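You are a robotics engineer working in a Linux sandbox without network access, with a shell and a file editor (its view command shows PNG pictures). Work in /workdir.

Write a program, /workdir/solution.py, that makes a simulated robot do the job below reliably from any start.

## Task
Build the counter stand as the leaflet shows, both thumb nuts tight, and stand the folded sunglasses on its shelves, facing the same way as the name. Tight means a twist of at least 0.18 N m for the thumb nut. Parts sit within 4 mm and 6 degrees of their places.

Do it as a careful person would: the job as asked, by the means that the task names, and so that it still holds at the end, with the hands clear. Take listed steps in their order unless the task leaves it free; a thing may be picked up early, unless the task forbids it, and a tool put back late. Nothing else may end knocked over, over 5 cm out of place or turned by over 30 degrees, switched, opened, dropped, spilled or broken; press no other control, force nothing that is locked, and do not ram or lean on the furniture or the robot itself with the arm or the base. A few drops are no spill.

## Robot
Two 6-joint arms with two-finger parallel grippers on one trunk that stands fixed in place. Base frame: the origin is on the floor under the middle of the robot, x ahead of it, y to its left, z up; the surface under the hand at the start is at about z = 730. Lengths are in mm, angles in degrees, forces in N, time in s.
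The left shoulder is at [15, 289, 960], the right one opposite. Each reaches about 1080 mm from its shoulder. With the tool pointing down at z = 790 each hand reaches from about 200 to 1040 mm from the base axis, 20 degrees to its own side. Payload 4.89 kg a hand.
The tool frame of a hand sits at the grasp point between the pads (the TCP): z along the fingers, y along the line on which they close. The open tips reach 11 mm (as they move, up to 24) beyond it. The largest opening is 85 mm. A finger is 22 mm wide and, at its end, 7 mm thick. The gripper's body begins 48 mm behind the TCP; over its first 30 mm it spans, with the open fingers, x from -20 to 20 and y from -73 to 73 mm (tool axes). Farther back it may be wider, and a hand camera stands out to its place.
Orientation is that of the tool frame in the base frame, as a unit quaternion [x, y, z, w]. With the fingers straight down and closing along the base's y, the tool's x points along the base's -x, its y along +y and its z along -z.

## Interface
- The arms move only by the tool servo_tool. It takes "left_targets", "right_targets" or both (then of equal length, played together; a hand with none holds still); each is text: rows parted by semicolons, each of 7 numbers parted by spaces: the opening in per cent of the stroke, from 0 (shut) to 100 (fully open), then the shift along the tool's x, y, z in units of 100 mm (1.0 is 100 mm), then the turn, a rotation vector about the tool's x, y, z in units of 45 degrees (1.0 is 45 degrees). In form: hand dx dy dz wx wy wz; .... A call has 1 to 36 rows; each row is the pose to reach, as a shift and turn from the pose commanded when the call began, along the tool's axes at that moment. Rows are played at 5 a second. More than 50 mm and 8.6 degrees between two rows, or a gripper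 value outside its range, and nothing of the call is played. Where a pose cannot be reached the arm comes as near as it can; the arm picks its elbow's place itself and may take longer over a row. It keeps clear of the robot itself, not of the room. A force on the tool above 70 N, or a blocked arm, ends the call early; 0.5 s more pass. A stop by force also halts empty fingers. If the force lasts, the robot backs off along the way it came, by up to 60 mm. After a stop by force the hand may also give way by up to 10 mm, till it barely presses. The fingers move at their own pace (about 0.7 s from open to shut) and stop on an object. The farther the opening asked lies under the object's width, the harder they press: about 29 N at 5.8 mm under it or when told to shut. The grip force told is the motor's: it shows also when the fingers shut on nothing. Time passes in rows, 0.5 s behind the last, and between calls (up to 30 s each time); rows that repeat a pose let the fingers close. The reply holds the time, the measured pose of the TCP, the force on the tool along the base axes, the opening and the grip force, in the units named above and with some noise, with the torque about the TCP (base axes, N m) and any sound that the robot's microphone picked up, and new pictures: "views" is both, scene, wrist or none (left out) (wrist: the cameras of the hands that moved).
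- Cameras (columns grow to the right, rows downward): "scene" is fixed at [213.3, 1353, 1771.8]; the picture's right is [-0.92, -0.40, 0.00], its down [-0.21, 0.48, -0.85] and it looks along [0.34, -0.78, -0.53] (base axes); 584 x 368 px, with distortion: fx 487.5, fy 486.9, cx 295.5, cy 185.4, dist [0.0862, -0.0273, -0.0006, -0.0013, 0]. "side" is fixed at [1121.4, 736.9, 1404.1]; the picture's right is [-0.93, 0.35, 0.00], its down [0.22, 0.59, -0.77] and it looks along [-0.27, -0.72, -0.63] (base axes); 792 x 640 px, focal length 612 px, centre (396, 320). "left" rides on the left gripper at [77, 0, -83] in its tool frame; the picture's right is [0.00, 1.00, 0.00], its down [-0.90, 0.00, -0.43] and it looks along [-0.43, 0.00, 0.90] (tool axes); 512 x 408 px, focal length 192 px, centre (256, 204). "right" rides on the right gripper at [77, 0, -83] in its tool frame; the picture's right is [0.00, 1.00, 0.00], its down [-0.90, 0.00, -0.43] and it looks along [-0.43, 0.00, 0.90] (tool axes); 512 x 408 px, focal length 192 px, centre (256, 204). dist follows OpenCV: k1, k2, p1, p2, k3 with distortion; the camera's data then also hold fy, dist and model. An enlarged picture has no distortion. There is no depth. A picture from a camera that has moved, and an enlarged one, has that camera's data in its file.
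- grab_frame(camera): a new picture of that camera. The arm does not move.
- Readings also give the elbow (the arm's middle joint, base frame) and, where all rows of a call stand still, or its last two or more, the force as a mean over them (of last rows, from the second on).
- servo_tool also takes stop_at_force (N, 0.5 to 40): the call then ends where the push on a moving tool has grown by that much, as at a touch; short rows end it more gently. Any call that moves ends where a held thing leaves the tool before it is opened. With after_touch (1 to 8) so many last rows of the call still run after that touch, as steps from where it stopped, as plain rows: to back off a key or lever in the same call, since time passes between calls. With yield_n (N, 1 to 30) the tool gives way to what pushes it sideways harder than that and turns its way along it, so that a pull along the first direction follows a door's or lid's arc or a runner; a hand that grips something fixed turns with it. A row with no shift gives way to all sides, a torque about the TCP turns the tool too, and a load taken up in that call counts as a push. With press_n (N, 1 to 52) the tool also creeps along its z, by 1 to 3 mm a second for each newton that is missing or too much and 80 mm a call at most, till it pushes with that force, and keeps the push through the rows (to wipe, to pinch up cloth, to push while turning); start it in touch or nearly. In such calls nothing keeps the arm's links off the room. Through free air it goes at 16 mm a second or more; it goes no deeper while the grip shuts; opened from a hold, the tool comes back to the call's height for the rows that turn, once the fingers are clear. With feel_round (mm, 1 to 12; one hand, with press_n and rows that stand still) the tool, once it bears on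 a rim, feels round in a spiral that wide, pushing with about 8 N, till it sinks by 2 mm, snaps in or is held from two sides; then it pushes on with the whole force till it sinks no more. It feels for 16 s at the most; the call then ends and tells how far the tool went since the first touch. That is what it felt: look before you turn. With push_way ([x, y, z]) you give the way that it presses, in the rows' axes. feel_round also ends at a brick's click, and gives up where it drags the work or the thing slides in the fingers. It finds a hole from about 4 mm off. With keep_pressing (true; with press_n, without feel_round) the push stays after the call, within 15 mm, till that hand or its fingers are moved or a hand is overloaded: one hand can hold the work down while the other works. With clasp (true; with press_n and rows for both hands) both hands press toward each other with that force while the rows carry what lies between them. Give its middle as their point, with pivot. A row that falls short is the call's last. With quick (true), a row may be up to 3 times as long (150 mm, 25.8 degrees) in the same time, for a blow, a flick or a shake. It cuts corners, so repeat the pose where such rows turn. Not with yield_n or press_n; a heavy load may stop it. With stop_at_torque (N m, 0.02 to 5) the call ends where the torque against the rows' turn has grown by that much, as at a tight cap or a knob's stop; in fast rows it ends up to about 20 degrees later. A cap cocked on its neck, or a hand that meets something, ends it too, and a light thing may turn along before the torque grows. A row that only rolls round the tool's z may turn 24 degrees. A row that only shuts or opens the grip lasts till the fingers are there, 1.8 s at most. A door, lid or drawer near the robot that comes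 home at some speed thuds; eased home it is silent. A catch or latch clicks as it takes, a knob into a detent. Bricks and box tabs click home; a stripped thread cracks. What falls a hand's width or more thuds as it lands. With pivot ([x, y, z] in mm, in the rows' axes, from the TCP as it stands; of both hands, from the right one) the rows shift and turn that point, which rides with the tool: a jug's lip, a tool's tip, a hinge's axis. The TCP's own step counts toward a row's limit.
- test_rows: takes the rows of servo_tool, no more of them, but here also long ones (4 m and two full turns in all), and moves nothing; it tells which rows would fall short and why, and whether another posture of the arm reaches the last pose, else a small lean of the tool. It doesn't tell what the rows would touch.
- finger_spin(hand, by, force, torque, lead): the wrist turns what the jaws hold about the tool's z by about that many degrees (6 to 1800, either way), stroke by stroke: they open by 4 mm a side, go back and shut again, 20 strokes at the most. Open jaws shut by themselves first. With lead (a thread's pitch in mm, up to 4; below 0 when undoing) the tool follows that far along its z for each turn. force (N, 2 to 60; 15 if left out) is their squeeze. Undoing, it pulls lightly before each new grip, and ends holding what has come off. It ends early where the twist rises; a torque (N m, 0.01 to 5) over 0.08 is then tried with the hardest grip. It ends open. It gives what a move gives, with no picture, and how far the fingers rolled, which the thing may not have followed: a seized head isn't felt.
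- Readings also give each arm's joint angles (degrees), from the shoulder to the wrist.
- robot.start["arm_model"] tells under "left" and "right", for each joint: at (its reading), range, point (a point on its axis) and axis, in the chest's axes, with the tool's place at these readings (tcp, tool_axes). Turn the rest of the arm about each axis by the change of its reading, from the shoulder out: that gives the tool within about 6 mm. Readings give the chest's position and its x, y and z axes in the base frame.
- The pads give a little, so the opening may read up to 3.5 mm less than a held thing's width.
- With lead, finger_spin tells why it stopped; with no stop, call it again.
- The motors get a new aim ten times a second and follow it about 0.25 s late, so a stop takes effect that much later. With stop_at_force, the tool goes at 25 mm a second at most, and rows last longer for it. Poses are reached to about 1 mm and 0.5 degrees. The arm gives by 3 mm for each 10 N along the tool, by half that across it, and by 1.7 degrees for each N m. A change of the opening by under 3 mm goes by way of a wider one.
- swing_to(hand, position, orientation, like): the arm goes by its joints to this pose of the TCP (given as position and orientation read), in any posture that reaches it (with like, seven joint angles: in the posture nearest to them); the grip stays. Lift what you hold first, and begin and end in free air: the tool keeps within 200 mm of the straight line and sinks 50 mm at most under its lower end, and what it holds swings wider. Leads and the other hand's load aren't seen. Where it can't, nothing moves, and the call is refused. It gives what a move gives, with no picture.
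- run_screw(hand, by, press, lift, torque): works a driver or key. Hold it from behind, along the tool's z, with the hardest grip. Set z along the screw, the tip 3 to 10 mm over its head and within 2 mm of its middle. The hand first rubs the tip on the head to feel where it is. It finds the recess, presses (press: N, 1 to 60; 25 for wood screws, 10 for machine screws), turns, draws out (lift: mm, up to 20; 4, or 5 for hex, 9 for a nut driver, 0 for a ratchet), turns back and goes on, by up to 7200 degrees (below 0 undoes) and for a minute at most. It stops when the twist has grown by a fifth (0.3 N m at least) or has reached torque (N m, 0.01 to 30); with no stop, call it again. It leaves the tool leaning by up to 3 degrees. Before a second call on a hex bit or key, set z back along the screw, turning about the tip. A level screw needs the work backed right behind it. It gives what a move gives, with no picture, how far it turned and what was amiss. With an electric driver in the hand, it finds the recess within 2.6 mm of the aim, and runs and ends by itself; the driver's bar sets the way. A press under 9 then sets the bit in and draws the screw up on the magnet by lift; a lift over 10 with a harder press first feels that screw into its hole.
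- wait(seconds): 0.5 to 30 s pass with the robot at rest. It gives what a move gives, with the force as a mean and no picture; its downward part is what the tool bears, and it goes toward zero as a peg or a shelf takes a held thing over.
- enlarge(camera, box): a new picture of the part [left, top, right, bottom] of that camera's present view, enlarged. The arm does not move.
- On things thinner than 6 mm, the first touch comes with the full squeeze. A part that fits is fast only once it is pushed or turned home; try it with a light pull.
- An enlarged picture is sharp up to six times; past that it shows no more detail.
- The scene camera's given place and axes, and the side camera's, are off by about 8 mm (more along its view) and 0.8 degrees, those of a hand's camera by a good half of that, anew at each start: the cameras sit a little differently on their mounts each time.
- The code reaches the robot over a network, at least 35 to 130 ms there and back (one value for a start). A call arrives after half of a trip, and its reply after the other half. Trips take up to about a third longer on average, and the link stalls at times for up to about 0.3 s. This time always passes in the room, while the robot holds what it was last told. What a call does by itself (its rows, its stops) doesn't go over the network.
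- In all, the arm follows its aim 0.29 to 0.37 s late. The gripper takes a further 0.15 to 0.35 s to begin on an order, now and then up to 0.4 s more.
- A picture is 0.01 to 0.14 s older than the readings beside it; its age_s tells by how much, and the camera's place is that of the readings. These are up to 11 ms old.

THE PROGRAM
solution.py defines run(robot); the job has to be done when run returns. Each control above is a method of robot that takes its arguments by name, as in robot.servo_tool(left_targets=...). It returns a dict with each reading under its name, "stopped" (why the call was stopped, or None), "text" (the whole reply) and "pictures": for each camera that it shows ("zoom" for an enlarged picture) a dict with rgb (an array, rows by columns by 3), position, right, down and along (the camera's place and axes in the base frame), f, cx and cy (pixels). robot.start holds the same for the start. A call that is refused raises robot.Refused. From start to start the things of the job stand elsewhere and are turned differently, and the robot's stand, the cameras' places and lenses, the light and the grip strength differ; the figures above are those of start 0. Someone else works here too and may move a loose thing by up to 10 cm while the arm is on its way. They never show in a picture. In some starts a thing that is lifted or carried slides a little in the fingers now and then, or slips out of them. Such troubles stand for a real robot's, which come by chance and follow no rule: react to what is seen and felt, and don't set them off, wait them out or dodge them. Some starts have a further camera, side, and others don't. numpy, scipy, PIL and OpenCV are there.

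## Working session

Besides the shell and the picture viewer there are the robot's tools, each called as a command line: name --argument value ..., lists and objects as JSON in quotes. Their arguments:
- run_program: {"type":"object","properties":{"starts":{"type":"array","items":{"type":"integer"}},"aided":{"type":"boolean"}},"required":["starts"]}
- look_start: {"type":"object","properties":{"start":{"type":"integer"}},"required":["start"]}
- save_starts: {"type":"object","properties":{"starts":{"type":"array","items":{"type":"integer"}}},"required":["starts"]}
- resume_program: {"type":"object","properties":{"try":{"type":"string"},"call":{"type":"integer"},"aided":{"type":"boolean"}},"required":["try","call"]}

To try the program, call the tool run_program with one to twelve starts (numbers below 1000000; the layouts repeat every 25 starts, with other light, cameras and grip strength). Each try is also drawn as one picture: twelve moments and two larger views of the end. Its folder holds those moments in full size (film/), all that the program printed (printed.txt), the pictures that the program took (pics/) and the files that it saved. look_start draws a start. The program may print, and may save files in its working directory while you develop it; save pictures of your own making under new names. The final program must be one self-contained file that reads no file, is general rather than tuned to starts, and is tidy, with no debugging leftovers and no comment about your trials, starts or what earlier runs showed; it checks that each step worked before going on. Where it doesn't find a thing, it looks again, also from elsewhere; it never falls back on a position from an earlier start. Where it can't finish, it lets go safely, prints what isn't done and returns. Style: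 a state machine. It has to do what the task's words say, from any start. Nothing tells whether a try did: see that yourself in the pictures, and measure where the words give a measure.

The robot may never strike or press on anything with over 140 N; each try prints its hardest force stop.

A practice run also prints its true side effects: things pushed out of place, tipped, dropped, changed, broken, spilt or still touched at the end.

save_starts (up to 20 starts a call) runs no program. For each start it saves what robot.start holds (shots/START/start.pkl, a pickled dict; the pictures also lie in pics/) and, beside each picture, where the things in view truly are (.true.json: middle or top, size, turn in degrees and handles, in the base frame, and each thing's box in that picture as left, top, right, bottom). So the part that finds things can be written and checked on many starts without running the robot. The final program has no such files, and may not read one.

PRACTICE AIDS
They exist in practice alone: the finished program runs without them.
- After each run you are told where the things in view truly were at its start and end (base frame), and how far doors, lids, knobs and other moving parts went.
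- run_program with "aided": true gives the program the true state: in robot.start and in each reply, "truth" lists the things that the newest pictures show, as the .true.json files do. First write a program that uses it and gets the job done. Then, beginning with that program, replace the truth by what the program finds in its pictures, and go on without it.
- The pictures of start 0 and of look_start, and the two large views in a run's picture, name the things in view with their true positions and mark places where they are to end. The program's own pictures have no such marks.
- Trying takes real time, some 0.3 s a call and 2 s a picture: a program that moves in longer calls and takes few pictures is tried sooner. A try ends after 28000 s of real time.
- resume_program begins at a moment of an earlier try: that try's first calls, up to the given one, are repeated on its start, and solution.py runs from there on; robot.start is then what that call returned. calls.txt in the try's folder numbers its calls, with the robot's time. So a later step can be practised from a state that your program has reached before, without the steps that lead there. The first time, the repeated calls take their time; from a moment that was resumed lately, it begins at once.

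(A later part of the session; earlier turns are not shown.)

```bash
cd /workdir; cat src/a_geometry.py src/b_arm.py src/c_parts.py
```

```text
"""Builds the counter stand and stands the sunglasses on it.

Lengths are in mm, angles in degrees, forces in N. A frame is a 4 x 4 matrix; a box is the
matrix that maps the cube [-1, 1]^3 onto it. Leading array axes broadcast throughout.
"""
import copy
import functools
import itertools
from dataclasses import dataclass, field, replace

import cv2
import numpy as np
from scipy.spatial import ConvexHull
from scipy.spatial.transform import Rotation

# ---------------------------------------------------------------------------- geometry

X, Y, Z = np.eye(3)
CUBE = np.array(list(itertools.product((-1.0, 1.0), repeat=3)))
inv = np.linalg.inv


def frame(place=(0, 0, 0), turn=(0, 0, 0)):
    """Frames from places and rotation vectors."""
    place, turn = np.broadcast_arrays(np.asarray(place, float), np.asarray(turn, float))
    axes = Rotation.from_rotvec(np.radians(turn).reshape(-1, 3)).as_matrix()
    out = np.zeros(place.shape[:-1] + (4, 4))
    out[..., :3, :3] = axes.reshape(place.shape[:-1] + (3, 3))
    out[..., :3, 3] = place
    out[..., 3, 3] = 1
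    return out


def about(axis, angles):
    return frame(turn=np.multiply.outer(angles, axis))


def along(axis, lengths):
    return frame(np.multiply.outer(lengths, axis))


def frame_of_axes(place, x, y, z):
    out = frame(place)
    out[:3, :3] = Rotation.from_matrix(np.column_stack([x, y, z])).as_matrix()
    return out


def place_of(frames):
    return frames[..., :3, 3]


def turn_of(frames):
    vectors = Rotation.from_matrix(frames[..., :3, :3].reshape(-1, 3, 3)).as_rotvec()
    return np.degrees(vectors).reshape(frames.shape[:-2] + (3,))


def length(vectors):
    return np.linalg.norm(vectors, axis=-1)


def unit(vectors):
    return vectors / np.maximum(length(vectors), 1e-9)[..., None]


def apart(a, b):
    """Distance and angle between frames."""
    step = inv(a) @ b
    return length(place_of(step)), length(turn_of(step))


def close(a, b, distance, angle):
    return np.all(np.less(apart(a, b), (distance, angle)))


def blend(a, b, shares):
    """Frames on the straight way from a to b."""
    step = inv(a) @ b
    return a @ frame(np.multiply.outer(shares, place_of(step)), np.multiply.outer(shares, turn_of(step)))


def carry(frames, points):
    """Points (n x 3) taken out of each of the frames."""
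    return points @ np.swapaxes(frames[..., :3, :3], -1, -2) + frames[..., None, :3, 3]


def box(*spans):
    """A box from its span along each axis: (low, high), or half its size about zero."""
    low, high = np.array([s if np.ndim(s) else (-s, s) for s in spans], float).T
    out = np.diag([*(high - low) / 2, 1.0])
    out[:3, 3] = (low + high) / 2
    return out


def bar(start, end, half_width, half_thickness):
    """A box between two points (y, z), half_width wide along x."""
    dy, dz = np.subtract(end, start)
    lie = frame((0, *start), X * np.degrees(np.arctan2(dz, dy)))
    return lie @ box(half_width, (0, np.hypot(dy, dz)), half_thickness)


def clearance(groups, obstacles, enough=30.0):
    """The least gap between each group of boxes and the obstacles, at most `enough`."""
    shape, groups = groups.shape[:-3], groups.reshape((-1,) + groups.shape[-3:])
    least = np.full(len(groups), float(enough))
    if not len(groups) or not len(obstacles):
        return least.reshape(shape)
    middle, extent = place_of(groups), np.abs(groups[..., :3, :3]).sum(-1) + enough
    for obstacle in obstacles:
        spread = np.abs(obstacle[:3, :3]).sum(-1)
        group, member = np.nonzero((np.abs(middle - obstacle[:3, 3]) < extent + spread).all(-1))
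        if len(group):
            np.minimum.at(least, group, gap(groups[group, member], obstacle))
    return least.reshape(shape)


def gap(boxes, other):
    """The gaps between boxes and one other box, by separating axes (below zero: overlap)."""
    half = length(other[:3, :3].T)
    axes = other[:3, :3] / half
    offset = (place_of(boxes) - other[:3, 3]) @ axes
    edges = np.swapaxes(boxes[:, :3, :3], 1, 2) @ axes
    own = unit(edges)
    fixed = np.broadcast_to(np.eye(3), own.shape)
    normals = np.concatenate([own, fixed, unit(np.cross(own[:, :, None], fixed[:, None])).reshape(-1, 9, 3)], 1)
    gaps = (np.abs(normals @ offset[..., None])[..., 0] - np.abs(normals) @ half
            - np.abs(normals @ np.swapaxes(edges, 1, 2)).sum(-1))
    return np.where(length(normals) > 0.5, gaps, -np.inf).max(1)


def first_hit(starts, rays, boxes):
    """After how many of its own lengths each ray meets a box (inf: never)."""
    nearest = np.full(np.broadcast_shapes(starts.shape, rays.shape)[:-1], np.inf)
    for inverse in inv(boxes):
        origin, way = carry(inverse, starts), rays @ inverse[:3, :3].T
        way = np.where(np.abs(way) < 1e-9, 1e-9, way)
        low, high = (-1 - origin) / way, (1 - origin) / way
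        enter, leave = np.maximum(np.minimum(low, high).max(-1), 0), np.maximum(low, high).min(-1)
        nearest = np.where(enter < leave, np.minimum(nearest, enter), nearest)
    return nearest


def hidden(eyes, points, boxes, slack=0.8):
    """Whether boxes lie between each eye and the points, ending over `slack` short of them."""
    rays = eyes[..., None, :] - points
    return first_hit(points + slack * unit(rays), rays, boxes) < 1


def grown(boxes, margin):
    out = boxes.copy()
    out[..., :3, :3] *= 1 + margin / np.linalg.norm(boxes[..., :3, :3], axis=-2, keepdims=True)
    return out


# ---------------------------------------------------------------------------- the arms

UPPER_ARM, FOREARM, WRIST_OFFSET, WRIST_LINK, HAND_LENGTH = 425.0, 392.0, 134.0, 100.0, 242.0
JOINT_LOW = np.array([-120, -70, 12, -55, 18, -170])
JOINT_HIGH = np.array([120, 105, 155, 262, 162, 170])
STROKE = 85.0
TABLE_HEIGHT = 730.0
CAMERA_MOUNT = frame_of_axes((77, 0, -83), Y, (-0.9027, 0, -0.4303), (-0.4303, 0, 0.9027))
TRUNK = box((-150, 150), 520, (0, 820))


def finger_reach(opening):
    """How far the finger tips stand beyond the TCP."""
    return np.sqrt(57.15 ** 2 - (opening / 2 - 5.5) ** 2) - 32.85


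@functools.cache
def gripper_boxes(opening):
    """The gripper in the tool frame; the two pads come first."""
    y, tip = opening / 2, finger_reach(opening)
    knuckle = (57 + 0.07 * opening, -63 - 0.28 * opening)
    finger = np.array([box(11, (y, y + 7), (tip - 38, tip)),
                       bar((y + 7, tip - 24), (y + 24, tip - 51), 13, 5),
                       box(14, (y + 1, y + 30), (tip - 57, tip - 40)),
                       bar((y + 25, tip - 51), knuckle, 14, 7),
                       bar((13, -77), (y + 7, tip - 46), 20, 6)])
    fingers = np.stack([finger, about(Z, 180) @ finger], 1).reshape(-1, 4, 4)
    body = [box(20, 63, (-92, -62)), box(31, 36, (-80, -60)), box(38, 42, (-150, -78)),
            box((-56, -30), 18, (-124, -84)), box((37, 75), 8, (-130, -102)), CAMERA_MOUNT @ box(15, 15, (-30, -3))]
    return np.concatenate([fingers, body])


class Arm:
    """One arm: its kinematics, its readings and the pose that it was last told.

    `load` is the thing in its hand, `grip` the grip meant for it and `hold` the tool's frame as seen in the thing's.
    `errors` are the shift and turn of its camera on the mount.
    """

    def __init__(self, name, start):
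        self.name = name
        self.side = 1 if name == "left" else -1
        chest = np.round(start["chest position"])
        self.base = chest + start["arm_model"][name]["point"][0]
        self.errors = np.zeros(6)
        self.table_tone = np.zeros(3, np.float32)
        self.landmarks = []
        self.load = self.grip = self.hold = None
        self.read(start)
        self.command = self.tool
        self.opening = STROKE

    def read(self, reply):
        def value(key):
            return np.array(reply[f"{self.name}_{key}"], float)

        self.tool = frame(value("position"), np.degrees(Rotation.from_quat(value("orientation")).as_rotvec()))
        self.joints = np.delete(value("joint angles"), 2)
        self.width, self.squeeze = float(value("gripper_width")), float(value("finger_force"))
        self.force, self.torque = value("force"), value("torque")

    @property
    def holding(self):
        return self.width > 1.5 and self.squeeze > 2.5

    def turn_load(self, turn):
        """Takes the load to be turned within its own outline."""
        self.hold, self.grip = inv(turn) @ self.hold, replace(self.grip, tool=inv(turn) @ self.grip.tool)

    def follow_slide(self):
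        """Takes the load to have slid to a grip near by that is as wide as the fingers now stand, if there is one."""
        for grip in self.load.shape.grips:
            if abs(grip.width - self.width) < 2 and close(grip.tool, self.hold, 45, 8):
                self.grip, self.hold = grip, grip.tool
                return

    def solve(self, tools):
        """Joint angles for tool frames, and their distance from the limits (below zero: out of reach)."""
        x, z = tools[..., :3, 0], tools[..., :3, 2]
        wrist = place_of(tools) - HAND_LENGTH * z - self.base
        radius = np.maximum(length(wrist[..., :2]), WRIST_OFFSET + 1)
        heading = np.arctan2(wrist[..., 1], wrist[..., 0]) + self.side * np.arcsin(WRIST_OFFSET / radius)
        ahead = np.stack([np.cos(heading), np.sin(heading), 0 * heading], -1)
        bend = np.arccos(np.clip(-self.side * (z * np.cross(Z, ahead)).sum(-1), -1, 1))
        pitch = np.arctan2(-z[..., 2], (z * ahead).sum(-1))
        link = np.sin(pitch)[..., None] * ahead + np.cos(pitch)[..., None] * Z
        rest = wrist - WRIST_LINK * link
        out, up = (rest * ahead).sum(-1), rest[..., 2]
        cosine = (out ** 2 + up ** 2 - UPPER_ARM ** 2 - FOREARM ** 2) / (2 * UPPER_ARM * FOREARM)
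        elbow = np.arccos(np.clip(cosine, -1, 1))
        shoulder = np.arctan2(out, up) - np.arctan2(FOREARM * np.sin(elbow), UPPER_ARM + FOREARM * np.cos(elbow))
        roll = np.arctan2(self.side * (np.cross(link, x) * z).sum(-1), -(link * x).sum(-1))
        joints = np.degrees(np.stack([-self.side * heading, shoulder, elbow,
                                      shoulder + elbow + np.pi / 2 - pitch, bend, roll], -1))
        return joints, np.minimum(joints - JOINT_LOW, JOINT_HIGH - joints).min(-1)

    def links(self, joints):
        """The tool frames for joint angles, and the boxes of the arm's links."""
        q, s = np.moveaxis(joints, -1, 0), self.side
        upper = frame(self.base) @ about(Z, -s * q[0]) @ about(Y, q[1])
        fore = upper @ along(Z, UPPER_ARM) @ about(Y, q[2])
        wrist = fore @ along(Z, FOREARM) @ about(Y, 90 - q[3])
        hand = wrist @ frame((0, -s * WRIST_OFFSET, WRIST_LINK)) @ about(Z, s * (q[4] - 90)) @ about(Y, 90)
        tools = hand @ about(Z, -s * q[5]) @ along(Z, HAND_LENGTH)
        inward = along(Y, -s * WRIST_OFFSET)
        boxes = [upper @ inward @ box(62, 68, (-60, UPPER_ARM + 60)), fore @ box(62, 68, 62),
                 fore @ box(46, 52, (0, FOREARM + 46)), wrist @ box(46, 75, 46),
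                 wrist @ inward @ box(44, 52, (-62, 60)), hand @ box(44, 44, (-62, 95))]
        return tools, np.stack(boxes, -3)

    def boxes(self, joints, hand_boxes):
        """The boxes of the arm's links and of what rides on its tool frame."""
        tools, links = self.links(joints)
        return np.concatenate([links, tools[..., None, :, :] @ hand_boxes], -3)

    def body(self):
        """The boxes of the arm and its gripper as they stand."""
        return self.boxes(self.solve(self.tool)[0], gripper_boxes(min(round(self.width), STROKE)))


# ---------------------------------------------------------------------------- the parts
# Each part's frame has its origin at the bottom, z up and the front towards -y.

PICK_SLACK, RELEASE_SLACK = 18.0, 10.0
LYING_LEANS = [side * lean for side in (-1, 1) for lean in range(45, 136, 15)]


@dataclass(eq=False)
class Grip:
    """A way to hold a part: the tool frame in the part's frame."""
    tool: np.ndarray
    width: float
    cost: float = 0.0
    spot: tuple = (0, 0, 0)
    slack: float = PICK_SLACK
    skew: np.ndarray = field(default_factory=frame)

    def opening(self, releasing=False):
        return min(self.width + (min(self.slack, RELEASE_SLACK) if releasing else self.slack), STROKE)

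    def leaned(self, angle):
        """The grip turned about the line on which it closes."""
        turn = frame(self.spot, self.tool[:3, 1] * angle) @ frame(np.negative(self.spot))
        return replace(self, tool=turn @ self.tool)

    def taken(self):
        """The grip as the hand comes to it, before the closing fingers turn the part square."""
        return replace(self, tool=self.skew @ self.tool)


def grips_across(axis, width, spots, bites, cost=0.0, leans=range(-180, 180, 15)):
    """Grips that close along `axis` on the spots (place, cost), with the tips `bites` past them."""
    way = Y if axis[2] else -Z
    start = frame_of_axes((0, 0, 0), np.cross(axis, way), axis, way)
    turns = (start @ about(Y, list(leans))[:, None] @ about(Z, [0, 180])).reshape(-1, 4, 4)
    return [Grip(tool, width, cost + extra + 0.04 * (max(bites) - bite), spot)
            for spot, extra in spots for bite in bites
            for tool in frame(spot) @ turns @ along(Z, bite - finger_reach(width))]


def tools_of(grips):
    return np.array([grip.tool for grip in grips]).reshape(-1, 4, 4)


def prism(radius, span, sides=12):
    """Boxes whose union is a regular prism about z, with its corners at the radius."""
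    slab = box(radius * np.cos(np.pi / sides), radius * np.sin(np.pi / sides), span)
    return list(about(Z, np.arange(sides // 2) * 360 / sides) @ slab)


def inside(points, boxes):
    if not len(boxes):
        return np.zeros(len(points), bool)
    return (np.abs(carry(inv(boxes), points)) < 1).all(-1).any(0)


def steps_along(half, spacing):
    """Evenly spread points on the line from -half to half."""
    count = int(np.ceil(2 * length(half) / spacing))
    return np.outer((np.arange(count) + 0.5) / count * 2 - 1, half)


def box_edges(solids, hollows=(), spacing=3.0):
    """The outer edges of the solids less the hollows: rows of a point and the normals on its two sides."""
    rows = []
    for shape, axis in itertools.product([*solids, *hollows], range(3)):
        way, first, second = np.roll(shape[:3, :3].T, -axis, 0)
        signs = np.array(list(itertools.product((-1, 1), repeat=2)))
        for corner in signs @ [first, second]:
            points = shape[:3, 3] + corner + steps_along(way, spacing)
            probes = [points + 0.2 * side for side in signs @ unit(np.array([first, second]))]
            filled = np.array([inside(probe, solids) & ~inside(probe, hollows) for probe in probes])
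            normals = -signs[filled.argmax(0), :, None] * unit(np.array([first, second]))
            rows.append(np.concatenate([points[:, None], normals], 1)[filled.sum(0) == 1])
    return np.concatenate(rows)


def rim_edges(middle, first, second, facing, outer=1, count=32, power=2.0):
    """The edge of an oval with the given half axes, on a face with the normal `facing`. A higher power squares it."""
    angles = np.linspace(0, 2 * np.pi, count, endpoint=False)
    axes, rays = np.array([first, second]), np.column_stack([np.cos(angles), np.sin(angles)])
    points = rays / np.linalg.norm(rays, power, axis=1, keepdims=True)
    normals = unit(np.sign(points) * np.abs(points) ** (power - 1) / length(axes) @ unit(axes))
    return np.stack([middle + points @ axes, outer * normals, np.tile(facing, (count, 1))], 1)


def limb_edges(radius, heights):
    """The lines on a cylinder about z that can form its outline."""
    turns = about(Z, np.arange(0, 360, 15))[:, :3, :3]
    normals = about(Z, [-7.5, 7.5])[:, :3, 0]
    return np.concatenate([np.array([(radius, 0, z), *normals]) @ np.swapaxes(turns, 1, 2) for z in heights])


def box_faces(solids, spacing):
    """The surface of the solids: rows of a point and its normal, as long as the area that it stands for."""
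    rows = []
    for shape, axis, sign in itertools.product(solids, range(3), (-1, 1)):
        out, first, second = np.roll(shape[:3, :3].T, -axis, 0)
        grid = (steps_along(first, spacing)[:, None] + steps_along(second, spacing)).reshape(-1, 3)
        points = shape[:3, 3] + sign * out + grid
        normal = sign * unit(out) * length(first) * length(second) / len(grid)
        rows += [(point, normal) for point in points[~inside(points + 0.2 * unit(normal), solids)]]
    return np.array(rows)


class Shape:
    """What is known of one kind of thing: its solids, its looks and the ways to hold it."""

    def __init__(self, solids, colour, edges=None, faces=None, hull=None, grips=(), symmetry=1, rests=None):
        self.solids = np.array(solids)
        self.colour = colour
        self.hull = self.solids if hull is None else np.array(hull)
        self.corners = carry(self.hull, CUBE).reshape(-1, 3)
        self.middle = (self.corners.min(0) + self.corners.max(0)) / 2
        self.radius = length(self.corners - self.middle).max()
        self.edges = box_edges(solids) if edges is None else edges
        self.faces = box_faces(solids, self.radius / 10) if faces is None else faces
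        self.tall = np.ptp(self.corners[:, 2]) > 60
        self.turns = about(Z, np.arange(symmetry) * 360 / symmetry)
        self.grips = self.admitted(grips)
        self.rests = rests or self.stable_rests()

    def admitted(self, grips):
        """The grips at which nothing but the pads meets the part."""
        if not grips:
            return []
        opened = np.array([gripper_boxes(grip.opening()) for grip in grips])
        shut = np.array([gripper_boxes(grip.width)[2:] for grip in grips])
        boxes = np.concatenate([opened, along(Z, -20) @ opened, shut], 1)
        tools = tools_of([grip.taken() for grip in grips])
        return list(itertools.compress(grips, clearance(tools[:, None] @ boxes, self.hull, 2) > 0.5))

    def stable_rests(self):
        """The ways in which the part may come to lie on a level surface, upright first."""
        volumes = np.abs(np.linalg.det(self.solids))
        centre = volumes @ place_of(self.solids) / volumes.sum()
        planes = ConvexHull(carry(self.solids, CUBE).reshape(-1, 3)).equations
        heights = -planes @ (*centre, 1)
        rests = [frame()]
        for height, (*down, offset) in sorted(zip(heights, planes.tolist())):
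            stable = height < 40 and (planes @ (*(centre + height * np.array(down)), 1)).max() < 1e-3
            if stable and all(((rest @ self.turns)[:, 2, :3] @ down).min() > -0.85 for rest in rests):
                turn = Rotation.align_vectors([-Z], [down])[0].as_rotvec(degrees=True)
                rests.append(frame(-offset * Z, turn))
        return rests


def post(height):
    spots = [((0, 0, height - 14), 0), ((0, 0, height - 30), 0.15)] + [((0, 0, 60), 0.5)] * (height > 100)
    tenon = [((0, 0, height + 10), 0)]
    grips = [grip for axis in (X, Y) for grip in
             grips_across(axis, 18, spots, [10]) + grips_across(axis, 10.6, tenon, [6], 1.0)
             + grips_across(axis, 18, [((0, 0, z), 0) for z in (height - 14, 52, 20)], [-3, 1, 5], 1.0, LYING_LEANS)]
    body = [box(7, 7, (0, 3)), box(9, 9, (3, height)), box(5.5, 5.5, (height, height + 16.3)),
            box(3.8, 3.8, (height + 16.3, height + 19))]
    edges = np.concatenate([box_edges(body, spacing=2.5), limb_edges(2.85, height + np.arange(21, 30, 1.5))])
    hull = [box(9, 9, (0, height)), box(5.3, 5.3, (height, height + 18)), box(2.8, 2.8, (height + 17, height + 31))]
    return Shape(body, "maple", edges, hull=hull, grips=grips, symmetry=4)


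def stud():
    """The end of a post, in the frame of the nut that is tight on it."""
    edges = np.concatenate([limb_edges(2.85, np.arange(1, 9.5, 0.4)), rim_edges(11 * Z, 2.1 * X, 2.1 * Y, Z, count=16)])
    return Shape(prism(2.6, (0, 9)) + prism(1.9, (9, 11)), None, edges)


def upright():
    spots = [((0, 0, 162), 0), ((0, 0, 140), 0.2), ((0, 0, 105), 0.6)]
    body = [box(7, 7, (0, 3)), box(9, 9, (3, 175)), box(7, 7, (175, 178))]
    grips = [grip for axis, cost in ((Y, 0), (X, 0.1)) for grip in
             grips_across(axis, 18, spots, [10], cost)
             + grips_across(axis, 18, [((0, 0, z), 0) for z in (140, 90)], [-3, 1, 5], 1.0, LYING_LEANS)]
    groove = box((2.5, 9), 2.6, (28, 175))
    return Shape(body, "black", box_edges(body, [groove]), hull=[box(9, 9, (0, 178))], grips=grips)


def shelf():
    lips = [box(79, span, (6, 12)) for span in ((-54, -50.5), (-21.5, -18))]
    solids = [box(12, 12, (0, 20)), box(13.3, (-18, 12), (0, 6)), box(79, (-54, -18), (0, 6)), *lips]
    grips = (grips_across(X, 24, [((0, 0, 14), 0)], [2, 6])
             + grips_across(Y, 66, [((0, -21, 8), 0)], [-1, 2, 5], 0.3)
             + grips_across(Y, 36, [((x, -36, 8), 0) for x in (-60, -36, 36, 60)], [-1, 2, 5], 3.0))
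    return Shape(solids, "black", box_edges(solids, [box(6.2, 6.2, (0, 20))], 2.5), grips=grips)


def nut():
    grips = (grips_across(Y, 27.3, [((0, 0, 10), 0)], [5], 3.0, range(90, 271, 15))
             + grips_across(Y, 16.6, [((0, 0, 2), 0)], [2.2], 3.0, [180])
             + grips_across(Y, 27.3, [((0, 0, 15), 0)], [6], 2.0, [0]))
    for lean in range(-60, 61, 10):
        bite = (11 - 11 * np.sin(np.radians(abs(lean)))) / np.cos(np.radians(lean))
        grips += grips_across(Y, 27.3, [((0, 0, 15), 0)], [bite], abs(lean) / 40, [lean])
    rims = [(16, 13.7, Z, 1), (4.5, 13.7, -Z, 1), (0, 8.3, -Z, 1), (16, 3.2, Z, -1), (0, 3.2, -Z, -1)]
    edges = [rim_edges(z * Z, radius * X, radius * Y, facing, outer) for z, radius, facing, outer in rims]
    edges.append(limb_edges(13.7, range(6, 16)))
    return Shape(prism(13.5, (4.5, 16)) + prism(8, (0, 4.5)), "brass", np.concatenate(edges),
                 hull=[box(13.6, 13.6, (5, 16)), box(9, 9, (0, 5))], grips=grips, symmetry=14)


def mirror():
    """Unless the mirror lies flat, its faces look like the table, and only its rim has a colour of its own."""
    spots = [((0, 0, 116), 0)] + [((x, 0, 116), 0.3) for x in (-22, 22)] + [
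        ((x, 0, z), 0.8) for x in (-44, 44) for z in (116, 70)]
    rim = [((x, 0, 124), 0.6) for x in (-32, 32)]
    grips = grips_across(Y, 4, spots, [10]) + grips_across(Y, 4, rim, [7], leans=range(-70, 71, 5))
    panel = [box(58.5, 2, (0, 130))]
    faces = box_faces(panel, 3)
    return Shape(panel, "glass", faces=faces[faces[:, 1, 1] == 0], grips=grips, symmetry=2,
                 rests=[frame(), frame(58.5 * Z, 90 * Y)])


def board():
    spots = [((x, 0, 19), abs(x) / 50) for x in (-62, -30, 0, 30, 62)]
    fallen = grips_across(Z, 32, [((x, 0, 16), 0) for x in (-64, -30, 30, 64)], [0, 8], 2.0)
    return Shape([box(80, 14, (0, 32))], "maple", grips=grips_across(Y, 28, spots, [2, 10]) + fallen)


def sunglasses(colour, height, squareness):
    temple = np.array([bar((0, 32.5), (92, 32), 1.5, 3.5), bar((92, 32), (125, 3), 1.5, 3)])
    frame_parts = along(Z, height / 2 - 21.5) @ np.array([
        *frame((70, 11, 0), 87.7 * Z) @ temple, *frame((-70, 6, 0), -87.5 * Z) @ temple, box(7, 3, (24.5, 33.5)),
        box((65, 71.5), 3, (26.5, 37)), box((-71.5, -65), 3, (26.5, 37)), box((67, 70), (3, 9.5), (29, 36))])
    rims = [rim_edges((x, y, height / 2), (30.5 - inset) * X, (height / 2 - inset) * Z, np.sign(y) * Y,
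                      outer, 32, squareness)
            for x in (-36, 36) for y in (-2.5, 2.5) for inset, outer in ((0, 1), (5, -1))]
    edges = np.concatenate(rims + [box_edges(frame_parts, spacing=5)])
    faces = np.concatenate([np.stack([edges[:, 0] - 1.5 * edges[:, 3 - side], edges[:, side]], 1) for side in (1, 2)])
    lenses = [frame((x, 0, height / 2)) @ box(wide, 1, high) for x in (-36, 36) for wide, high in ((24, 7), (15, 14))]
    grips = [grip for x, depth in ((-54, 12), (-24, 19), (0, 18.3), (36, 17), (54, 16))
             for grip in grips_across(Y, depth, [((x, depth / 2 - 3, 32), abs(x) / 100)], [10])]
    grips += [replace(grip, slack=8, cost=grip.cost + 0.8) for grip in grips]
    grips += grips_across(Z, height, [((x, 0, height / 2), 0) for x in (-36, 36)], [1.5, 8], 2.0)
    return Shape([*frame_parts, *lenses], colour, edges, faces, grips=grips,
                 hull=[box(71.5, (-3, 16), (27, 43)), box(66, (-3, 16), (0, 27))])


def socket_block(size, places, colour):
    """A slab with square holes; the colour "pit" is that of the holes."""
    slab = [box(size[0] / 2, size[1] / 2, (0, size[2]))]
    holes = [frame((x, y, size[2])) @ box(9.2, 9.2, (-1, 0)) for x, y in places]
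    mouths = box_edges(slab, holes, 1.6)[len(box_edges(slab, spacing=1.6)):]
    edges = np.concatenate([box_edges(slab, spacing=6), mouths])
    return Shape(slab, colour, edges, box_faces(holes, 5) if colour == "pit" else None)


def pads():
    """The light plates of the open fingers, in the tool frame, with the edges that face the camera."""
    tip = finger_reach(STROKE)
    plates = list(about(Z, [0, 180]) @ box(11, STROKE / 2 + np.array([1.7, 6.8]), (tip - 36.9, tip - 2.8)))
    edges = box_edges(plates, spacing=1.0)
    return Shape(plates, None, edges[edges[:, 0, 0] > 10.9])


def easel():
    sheet = [about(X, -30) @ box(210, (0, 3), (0, 308))]
    stand = [bar((156, 262), (280, 0), 210, 2), box(209, (64, 230), (0, 100))]
    return Shape(sheet + stand, "paper", box_edges(sheet, spacing=12), box_faces(sheet, 22))


FOOT_HOLES = np.array([(-88, -6), (88, -6), (-62, 48), (62, 48)], float)
FOOT_HEIGHT = 36.0
FOOT = socket_block((340, 140, FOOT_HEIGHT), FOOT_HOLES, "pit")
BLOCK = socket_block((160, 204, 26), [(-45, -71.5), (45, -71.5), (-45, 3.5), (45, 3.5)], "slate")
BLOCK_PLACES = [("short post", frame((-45, -71.5, 6))), ("long post", frame((45, -71.5, 6))),
                ("mirror", frame((0, 81, 6))),
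                ("upright", frame((-45, 3.5, 6))), ("upright", frame((45, 3.5, 6), 180 * Z))]
SHORT_POST, LONG_POST, STUD, UPRIGHT, SHELF, NUT = post(70), post(125), stud(), upright(), shelf(), nut()
MIRROR, BOARD, EASEL, PADS = mirror(), board(), easel(), pads()
FLAT_MIRROR, HELD_MIRROR = Shape(MIRROR.solids, "glass", rests=[frame(2 * Z, 90 * X)]), Shape(MIRROR.solids, None)
SHAPES = {"easel": EASEL, "foot": FOOT, "block": BLOCK, "short post": SHORT_POST, "long post": LONG_POST,
          "upright": UPRIGHT, "mirror": MIRROR, "orange glasses": sunglasses("orange", 44, 3.6), "nut": NUT,
          "board": BOARD, "shelf": SHELF, "white glasses": sunglasses("white", 42, 2.25)}


@dataclass
class Mark:
    """Columns of points on a face, whose brightness differs from that `aside` of them by more than `contrast`."""
    points: np.ndarray
    aside: np.ndarray
    inward: np.ndarray
    contrast: float


def flips(height, turns):
    """The ways to turn a part that leave its outline as it is."""
    middle = along(Z, height / 2)
    return (middle @ about(X, [0, 180])[:, None] @ about(Z, turns) @ inv(middle)).reshape(-1, 4, 4)


def lies_flat(pose):
    """Whether the mirror faces upward."""
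    return abs(pose[2, 1]) > 0.6


def upper_face(pose):
    """The level frame in the middle of a lying mirror's upper face, with x toward its top edge."""
    x = unit(pose[:3, 2] * (1, 1, 0))
    return frame_of_axes(carry(pose, MIRROR.middle[None])[0] + 2 * Z, x, np.cross(Z, x), Z)


MIRROR_LYING = frame_of_axes((-65, 0, -2), Y, Z, X)
PRESSES = [Grip(about(Z, roll) @ about(Y, 180 + lean) @ along(Z, -finger_reach(75) - abs(lean) / 5),
                width=75, cost=abs(lean) / 15, slack=0) for roll in range(0, 360, 45) for lean in (0, -25, 25)]
FLIPS = {"board": flips(32, [0, 180]), "mirror": flips(130, [0]), "upright": flips(178, [0, 90, 180, 270])}
MARKS = {"board": [Mark(np.array([[(x, -14, z) for x in range(-52, 49)] for z in range(10, 23)]), 4 * X, Y, 0.018)]
         + [Mark(np.array([[(side * x, y, 0) for x in range(60, 65)] for y in range(-5, 6)]), 14 * side * X, Z, 0.1)
            for side in (-1, 1)],
         "upright": [Mark(np.array([[(9, 0, z + row) for z in span] for row in range(4)]), 5.7 * side * Y, -X, 0.12)
                     for span in (range(40, 136, 4), range(154, 170, 2)) for side in (-1, 1)]}


@dataclass(eq=False)
class Thing:
    """A thing on the table, or on its `carrier`, from which it comes free when lifted by `rise`.

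    It is `unsure` while its marks have yet to tell which way round it is.
    """
    name: str
    pose: np.ndarray
    carrier: "Thing" = None
    rise: float = 15.0
    unsure: bool = False

    @property
    def shape(self):
        return SHAPES[self.name]

    @property
    def corners(self):
        return carry(self.pose, self.shape.corners)

    @property
    def hull(self):
        return self.pose @ self.shape.hull

    def move_to(self, place):
        self.pose, self.carrier, self.rise = place.pose, place.carrier, place.rise


@dataclass(eq=False)
class Step:
    """One part going to its seat (in the foot's frame), which it enters `entry` higher up.

    `supports` are the numbers of the steps whose parts it goes on, if not on the foot.
    """
    name: str
    seat: np.ndarray
    entry: float
    supports: tuple = ()


STEPS = [Step("short post", frame((-88, -6, 8)), 28), Step("long post", frame((88, -6, 8)), 28),
         Step("shelf", frame((-88, -6, 78)), 31, (0,)), Step("shelf", frame((88, -6, 133)), 31, (1,)),
         Step("nut", frame((-88, -6, 98)), 11, (2,)), Step("nut", frame((88, -6, 153)), 11, (3,)),
         Step("upright", frame((-62, 48, 8)), 28), Step("upright", frame((62, 48, 8), 180 * Z), 28),
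         Step("mirror", frame((0, 48, 36)), 150, (6, 7)), Step("board", frame((0, 48, 174)), 12, (6, 7)),
         Step("orange glasses", frame((-88, -48.5, 84)), 6, (2,)),
         Step("white glasses", frame((88, -48.5, 139)), 6, (3,))]
```

```bash
cd /workdir; cat src/e_plan.py
```

```text
# ---------------------------------------------------------------------------- planning

STAND_OFF = 85.0
HOVER = 16.0
SKEWS = {"board": ((12, 22, 32), (12, 22, 32)), "mirror": ((), (3, 6)), "other": ((12, 22, 32), (12, 22))}
OVERHANG = 42.0


class Trouble(Exception):
    """Something did not go as planned."""


class NoWay(Trouble):
    """The arm can't get there."""


@functools.cache
def hand_boxes(opening):
    """The gripper, with a margin round all but its pads."""
    boxes = gripper_boxes(opening)
    return np.concatenate([boxes[:2], grown(boxes[2:], 3)])


def hands_of(grips, opened=False, releasing=False):
    return np.array([hand_boxes(grip.opening(releasing) if opened else grip.width) for grip in grips])


def visit_costs(arm, poses, grips, obstacles, rise, releasing=False):
    """What it costs the arm to take a part from, or leave it at, each pose by each grip (inf: it can't)."""
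    tools = poses[:, None] @ tools_of(grips)
    shut, opened = hands_of(grips), hands_of(grips, True, releasing)
    stages = [(tools, shut), (along(Z, rise) @ tools, shut)]
    stages += [(tools @ along(Z, -back), opened) for back in (0, 25, 55, STAND_OFF)]
    joints, margins = arm.solve(np.array([stage for stage, _ in stages]))
    margin = np.where(np.ptp(joints[..., 5], axis=0) < 90, margins.min(0), -1)
    room = np.where(margin > 0, 10.0, -1.0)
    for (_, hands), stage in zip(stages, joints):
        live = np.nonzero(room > 1.2)
        if len(live[0]):
            room[live] = np.minimum(room[live], clearance(arm.boxes(stage[live], hands[live[1]]), obstacles, 10))
    lean = np.degrees(np.arccos(np.clip(-tools[..., 2, 2], -1, 1)))
    costs = 0.6 * (lean / 60) ** 2 + 1.5 * np.maximum(0, 1 - margin / 20) ** 2 + 0.5 * (1 - room / 10) ** 2
    return np.where(room > 1.2, costs, np.inf)


def joint_path(arm, corners, spacing=10.0):
    """Joint angles along straight legs in joint space, about `spacing` of hand travel apart."""
    path = [corners[:1]]
    for start, end in zip(corners, corners[1:]):
        travel = np.radians(np.abs(end - start)) @ (900, 900, 550, 350, 300, 150)
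        path.append(np.linspace(start, end, int(travel / spacing / 2) + 2)[1:])
    return np.concatenate(path)


def route(arm, start, goal, hand, obstacles, table, brink):
    """A free way in joint space, and the room along it: out into free air, across, and in again.

    A load is kept beyond x = `brink`, over the table, where that can be done.
    """
    low_things = np.concatenate([obstacles, [box((500, 1500), 1200, (0, table + 45))]])

    def ways_out(joints, wanted, asides):
        tool = arm.links(joints)[0]
        inward = unit((arm.base - place_of(tool)) * (1, 1, 0))
        shifts = np.array([up * Z + back * inward + aside * np.cross(Z, inward) for up, back, aside
                           in itertools.product((0, 30, 70, 120, 180, 250), (0, 30, 80, 160), asides)])
        tools = np.concatenate([frame(shifts) @ tool, tool @ along(Z, [-50, -110])])
        ends, margins = arm.solve(tools)
        costs = np.r_[length(shifts), 50, 110] + 8 * bool(arm.load) * np.maximum(0, brink - tools[:, 0, 3])
        usable = (margins > -2) & (np.abs(ends[:, 5] - joints[5]) < 90)
        usable[usable] = clearance(arm.boxes(ends[usable], hand), low_things, wanted) >= wanted
        least = min(clearance(arm.boxes(joints, hand), obstacles, wanted) - 2, wanted - 2)
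        legs = [joint_path(arm, np.array([joints, end])) for end in ends[usable]]
        return [(cost, leg[-1]) for cost, leg in zip(costs[usable], legs)
                if clearance(arm.boxes(leg, hand), obstacles, wanted).min() > least]

    def free(corners, wanted):
        path = joint_path(arm, np.array(corners), 20)
        return clearance(arm.boxes(path, hand), low_things, wanted).min() > wanted - 3

    for wanted, asides in ((35, [0]), (18, [0]), (8, [0]), (8, range(-180, 181, 60))):
        pairs = sorted(itertools.product(ways_out(start, wanted, asides), ways_out(goal, wanted, asides)),
                       key=lambda pair: pair[0][0] + pair[1][0])
        trials = [[first, last] for (_, first), (_, last) in pairs[:100:3] + pairs[100::12 * len(asides) ** 2]]
        trials += [[first, (first + last) / 2 + (0, -up, bend, bend - up, 0, 0), last]
                   for up, bend in ((15, 0), (30, 10), (45, 35))
                   for (_, first), (_, last) in pairs[::max(1, len(pairs) // 6)]]
        for corners in trials:
            if (np.array(corners) < JOINT_HIGH + 2).all() and free(corners, wanted):
                path = joint_path(arm, np.array([start, *corners, goal]), 4)
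                return path, clearance(arm.boxes(path, hand), obstacles, 35)
    raise NoWay(f"the {arm.name} arm finds no free way")


def viewpoints(arm, target, points, obstacles, screens, slants, distances, prefer=None):
    """Tool frames from which the arm's camera sees the points round `target`, the best first."""
    options = np.array(list(itertools.product(range(0, 360, 20), slants, distances, range(0, 360, 45))), float)
    heading, slant, distance, roll = options.T
    rays = frame(target) @ about(Z, heading) @ about(Y, 180 - slant)
    cameras = rays @ along(Z, -distance) @ about(Z, roll) @ about(X, -12)
    tools = cameras @ inv(CAMERA_MOUNT)
    joints, margins = arm.solve(tools)
    live = (margins > 6) & (tools[:, 2, 2] < 0.1)
    live[live] = clearance(arm.boxes(joints[live], hand_boxes(STROKE)), obstacles, 40) >= 40
    tools, joints, eyes = tools[live], joints[live], place_of(cameras[live])
    spots, index = np.unique(eyes.round(1), axis=0, return_inverse=True)
    unseen = hidden(spots, points, screens, 3).mean(1)[index]
    costs = 6 * unseen + np.abs(joints - arm.joints).max(1) / 200 + np.maximum(0, 1 - margins[live] / 25)
    costs += (distance[live] - distances[0]) / 300 + np.abs(slant[live] - slants[0]) / 50
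    if prefer:
        costs += prefer(unit(target - eyes), tools)
    return tools[np.argsort(costs)]


def stroke_range(arm, axis, grip, obstacles):
    """The angles about the axis between which the hand can turn a nut, the more anticlockwise one first."""
    angles = np.arange(-150, 151, 5)
    joints, margins = arm.solve(axis @ about(Z, angles) @ grip.tool)
    free = (margins > 2) & (clearance(arm.boxes(joints, hand_boxes(grip.opening(True))), obstacles, 2) > 1)
    high = np.min(angles[~free & (angles > 0)], initial=155) - 5
    low = np.max(angles[~free & (angles < 0)], initial=-155) + 5
    if high - low < 30:
        raise NoWay(f"the {arm.name} arm has no room to turn the nut")
    spare = max(0, high - low - 150) // 2
    return high - spare, low + spare


@dataclass(eq=False)
class Plan:
    """How a part gets on: who holds it and how, and to which pose it goes for what."""
    cost: float
    arm: Arm
    grip: Grip
    action: str
    pose: np.ndarray
    next_grip: Grip = None


def best_of(plans):
    return min(filter(None, plans), key=lambda plan: plan.cost, default=None)


def cheapest(grips, costs, count):
    order = [i for i in np.argsort(costs)[:count] if np.isfinite(costs[i])]
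    return [grips[i] for i in order], costs[order]


def spread(grips, costs, count):
    """Cheap grips that differ from one another."""
    grips, costs = cheapest(grips, costs, len(grips))
    tools, chosen = tools_of(grips), []
    handicap = np.zeros(len(grips))
    for _ in range(min(count, len(grips))):
        chosen.append(np.argmin(costs + handicap))
        distance, angle = apart(tools[chosen[-1]], tools)
        handicap = np.maximum(handicap, 1.5 * np.exp(-distance / 40 - angle / 30))
        handicap[chosen] = np.inf
    return [grips[i] for i in chosen], costs[chosen]


class Planner:
    """Finds the way of one thing to its seat: straight, from hand to hand, or by way of the table."""

    def __init__(self, cell, thing, step):
        self.cell, self.thing, self.step, self.shape = cell, thing, step, thing.shape
        self.obstacles = cell.obstacles(thing)
        self.seats = cell.foot.pose @ step.seat @ self.shape.turns
        if self.shape is MIRROR:
            self.seats = np.concatenate(along(Z, [0, 8, 16, 24, 32])[:, None] @ self.seats)
        self.drops = self.seats[:, 2, 3] - self.seats[0, 2, 3]

    def distrust(self, arm, grips):
        """The extra cost of grips like those that have failed."""
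        gaps = [apart(plan.grip.tool, tools_of(grips)) for plan in self.cell.setbacks if plan.arm is arm]
        return sum(0.5 * np.exp(-distance / 30 - angle / 25) for distance, angle in gaps)

    def seating(self, arm, grips):
        """The cost of seating the thing by each grip, and the seat that goes with it."""
        rise = self.step.entry + HOVER
        costs = np.concatenate([
            visit_costs(arm, self.seats[self.drops == drop], grips, self.obstacles, rise - drop, True) + drop / 3
            for drop in np.unique(self.drops)])
        if self.shape is NUT:
            turned = [np.roll(costs, notches, 0) for notches in range(6)]
            costs = np.max(turned[:3], 0) + np.tensordot((1.5, 0.4, 0.4), np.isinf(turned[3:]), 1)
        return costs.min(0) + [grip.cost for grip in grips] + self.distrust(arm, grips), self.seats[costs.argmin(0)]

    def endings(self):
        """For each arm, good grips by which it can seat the thing, with their costs."""
        return {arm: spread(self.shape.grips, self.seating(arm, self.shape.grips)[0], 24) for arm in self.cell.arms}

    @property
    def relays(self):
        """For each arm, grips from above, by which it can pass the thing on to the other."""
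        costs = np.array([grip.cost + 8 + 4 * grip.tool[2, 2] for grip in self.shape.grips])
        return dict.fromkeys(self.cell.arms, spread(self.shape.grips, costs, 12))

    def picks(self, grips):
        """For each arm, those of the grips by which it can take the thing, with their costs."""
        if not grips:
            return {}
        if self.shape is NUT:
            grips = [replace(grip, tool=turn @ grip.tool) for turn in self.shape.turns for grip in grips]
        taken, pose = [grip.taken() for grip in grips], self.thing.pose[None]
        skews = length(turn_of(np.array([grip.skew for grip in grips])))
        costs = {arm: visit_costs(arm, pose, taken, self.obstacles, self.thing.rise)[0] + (skews > 0) + skews / 15
                 + self.distrust(arm, grips) for arm in self.cell.arms}
        return {arm: cheapest(grips, costs[arm], len(grips)) for arm in costs if np.isfinite(costs[arm]).any()}

    def askew(self, grips):
        """The grips turned off the part's faces, for what is too far away to take squarely."""
        thing, turned = self.thing, []
        swings, tilts = SKEWS.get(thing.name, SKEWS["other"] if not thing.carrier else ((), ()))
        for grip in grips:
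            closing, pivot = (thing.pose @ grip.tool)[:3, 1], 12 * Z if thing.carrier else np.array(grip.spot)
            turns = [angle * Z for angle in swings] + [angle * unit(np.cross(Z, closing)) for angle in tilts]
            for turn in turns + [-turn for turn in turns]:
                skew = frame(pivot, turn @ thing.pose[:3, :3]) @ frame(-pivot)
                turned.append(replace(grip, skew=skew, slack=16 + length(turn) * (4 if thing.carrier else 0.9)))
        return turned

    def grip_sets(self):
        """The usual grips, then ever more strained ones."""
        yield self.shape.grips
        steep = [grip for grip in self.shape.grips if (self.thing.pose @ grip.tool)[2, 2] < -0.4]
        leaned = [grip.leaned(angle) for grip in steep for angle in (-5, 5)]
        for grips in (leaned + self.askew(steep), self.askew(leaned)):
            reached = np.max([arm.solve(self.thing.pose @ tools_of([grip.taken() for grip in grips]))[1]
                              for arm in self.cell.arms], 0) > 0
            yield self.shape.admitted(list(itertools.compress(grips, reached)))

    def from_table(self):
        plan = None
        for grips, enough in zip(self.grip_sets(), (6, np.inf, np.inf)):
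            plan = best_of([plan, self.onward(self.picks(grips))])
            if plan and plan.cost < enough:
                break
        if not plan and self.shape is MIRROR and lies_flat(self.thing.pose):
            return self.by_sliding()
        return plan

    def by_sliding(self):
        """The first leg of a way on which the mirror can be slid till it juts out over the table's near edge."""
        cell, thing, face = self.cell, self.thing, upper_face(self.thing.pose)
        beneath = [other for other in cell.things
                   if face[2, 3] > cell.table + 8 and clearance(thing.hull, other.hull) < 4]
        obstacles, start = cell.obstacles(thing, *beneath), along(Z, cell.table + 4 - face[2, 3]) @ face

        def room(first, last, boxes):
            way = blend(first, last, np.linspace(0, 1, 20))
            return clearance(way[:, None] @ MIRROR_LYING @ MIRROR.hull, boxes[2:], 8)

        def usable(arm, faces, presses):
            costs = visit_costs(arm, faces, presses, obstacles, 30).max(0) + [press.cost for press in presses]
            return cheapest(presses, costs, len(presses))

        openings = {arm: presses for arm in cell.arms if (presses := usable(arm, face[None], PRESSES)[0])}
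        ends = [frame((cell.table_front + 65 - OVERHANG, start[1, 3] + aside, start[2, 3]), 180 * Z)
                for aside in range(-300, 301, 50)]
        ends = [end for end in ends if cell.inland(place_of(end) + 100 * X) > 90 and any(
            np.isfinite(visit_costs(arm, (end @ MIRROR_LYING)[None], MIRROR.grips, obstacles, 15)).any()
            for arm in cell.arms)]
        stops = frame([(x, y, 0) for x, y in itertools.product(range(-200, 201, 50), repeat=2)]) @ start
        stops = [stop for stop in stops if cell.inland(place_of(stop)) > 90]
        ways = [(apart(start, stop)[0] + apart(stop, end)[0] + 100, stop, end) for stop in stops for end in ends]
        ways += [(apart(start, end)[0], end, end) for end in ends if not beneath]
        for cost, stop, end in sorted(ways, key=lambda way: way[0]):
            first_leg = room(start, stop, obstacles)
            if first_leg.min() > first_leg[0] - 1 and room(stop, end, self.obstacles).min() > 7:
                leg = blend(start, stop, np.linspace(0, 1, 15))
                plans = [Plan(cost + strain, arm, press, "slide", stop) for arm, presses in openings.items()
                         for press, strain in zip(*usable(arm, leg, presses))]
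                if plans:
                    return best_of(plans)
        return None

    def onward(self, holds):
        """The best plan from any of the holds: {arm: (grips, costs so far)}."""
        plans = []
        for arm, (grips, costs) in holds.items():
            ends, seats = self.seating(arm, grips)
            best = np.argmin(costs + ends)
            if np.isfinite(ends[best]):
                plans.append(Plan(costs[best] + ends[best], arm, grips[best], "seat", seats[best]))
        if min((plan.cost for plan in plans), default=np.inf) > 3 and not self.shape.tall:
            plans.append(self.by_table(holds))
        if min((plan.cost for plan in plans if plan), default=np.inf) > (3 if self.shape.tall else 9):
            plans.append(self.by_hand(holds, self.endings))
        if not any(plans) and not self.thing.carrier:
            awkward = {arm: hold for arm, hold in holds.items()
                       if self.shape.tall or min(grip.tool[2, 2] for grip in hold[0]) > -0.5}
            plans.append(self.by_hand(awkward, self.relays))
        return best_of(plans)

    def by_table(self, holds):
        spots = self.cell.free_spots(self.thing)
        if not len(spots) or not holds:
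            return None
        onward = np.full(len(spots), np.inf)
        for arm, (grips, costs) in self.endings.items():
            if grips:
                onward = np.minimum(onward, (visit_costs(arm, spots, grips, self.obstacles, 20) + costs).min(1))
        plans = []
        for arm, (grips, costs) in holds.items():
            grips, costs = spread(grips, costs + [min(grip.cost, 0.6) for grip in grips], 12)
            total = visit_costs(arm, spots, grips, self.obstacles, 20, True) + costs + onward[:, None] + 1.5
            spot, grip = np.unravel_index(total.argmin(), total.shape)
            if np.isfinite(total.min()):
                plans.append(Plan(total.min(), arm, grips[grip], "put down", spots[spot]))
        return best_of(plans)

    def by_hand(self, holds, endings):
        def sweep(grips):
            opened = hands_of(grips, True)
            return tools_of(grips)[:, None] @ np.concatenate([along(Z, -back) @ opened for back in (0, 25, 55)], 1)

        pairs = []
        for giver, (grips, costs) in holds.items():
            taker = self.cell.other(giver)
            grips, costs = spread(grips, costs + [grip.cost / 2 for grip in grips], 60)
            shut, swept = tools_of(grips)[:, None] @ hands_of(grips), sweep(grips)
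            for end, end_cost in zip(*endings[taker]):
                room = np.minimum(clearance(shut, sweep([end])[0], 15),
                                  clearance(swept, end.tool @ hand_boxes(end.width), 15))
                pairs += [(cost + end_cost + 2 * (1 - gap / 15) ** 2, giver, grip, end)
                          for cost, gap, grip in zip(costs, room, grips) if gap > 4]
        pairs = sorted(pairs, key=lambda pair: pair[0])[:80:2]
        tilted = frame(turn=np.multiply.outer([-90, -45, 45, 90], [X, Y])).reshape(-1, 4, 4)
        return self.meeting(pairs, frame()[None]) or self.meeting(pairs, tilted)

    def meeting(self, pairs, tilts):
        """The best hand-over by one of the pairs of grips, with the thing tilted in one of the given ways."""
        places = [(x, y, self.cell.table + z) for x, z in ((560, 230), (690, 180), (690, 300)) for y in (-120, 0, 120)]
        poses = (frame(places)[:, None] @ about(Z, np.arange(0, 360, 20))).reshape(-1, 1, 4, 4)
        poses = (poses @ tilts @ frame(-self.shape.middle)).reshape(-1, 4, 4)
        poses = poses[clearance(poses[:, None] @ self.shape.hull, self.obstacles, 50) >= 50]
        beyond = np.array([self.cell.inland(place) < 0 for place in carry(poses, self.shape.middle[None])[:, 0]])
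        plans = []
        for cost, giver, grip, end in pairs:
            taker = self.cell.other(giver)
            costs = 3 * beyond + sum(visit_costs(arm, poses, [hold], self.obstacles, 0)[:, 0]
                                     for arm, hold in ((giver, grip), (taker, end)))
            for index in np.argsort(costs)[:min(4, np.isfinite(costs).sum())]:
                backs = along(Z, [0, -STAND_OFF])
                first, second = (arm.boxes(arm.solve(poses[index] @ hold.tool @ backs)[0], hand_boxes(hold.opening()))
                                 for arm, hold in ((giver, grip), (taker, end)))
                if all(clearance(one[:, :6], np.concatenate(other), 40).min() >= 40
                       for one, other in ((first, second), (second, first))):
                    plans.append(Plan(cost + costs[index] / 2 + 1.5, giver, grip, "hand over", poses[index], end))
                    break
            if len(plans) >= 5:
                break
        return best_of(plans)
```

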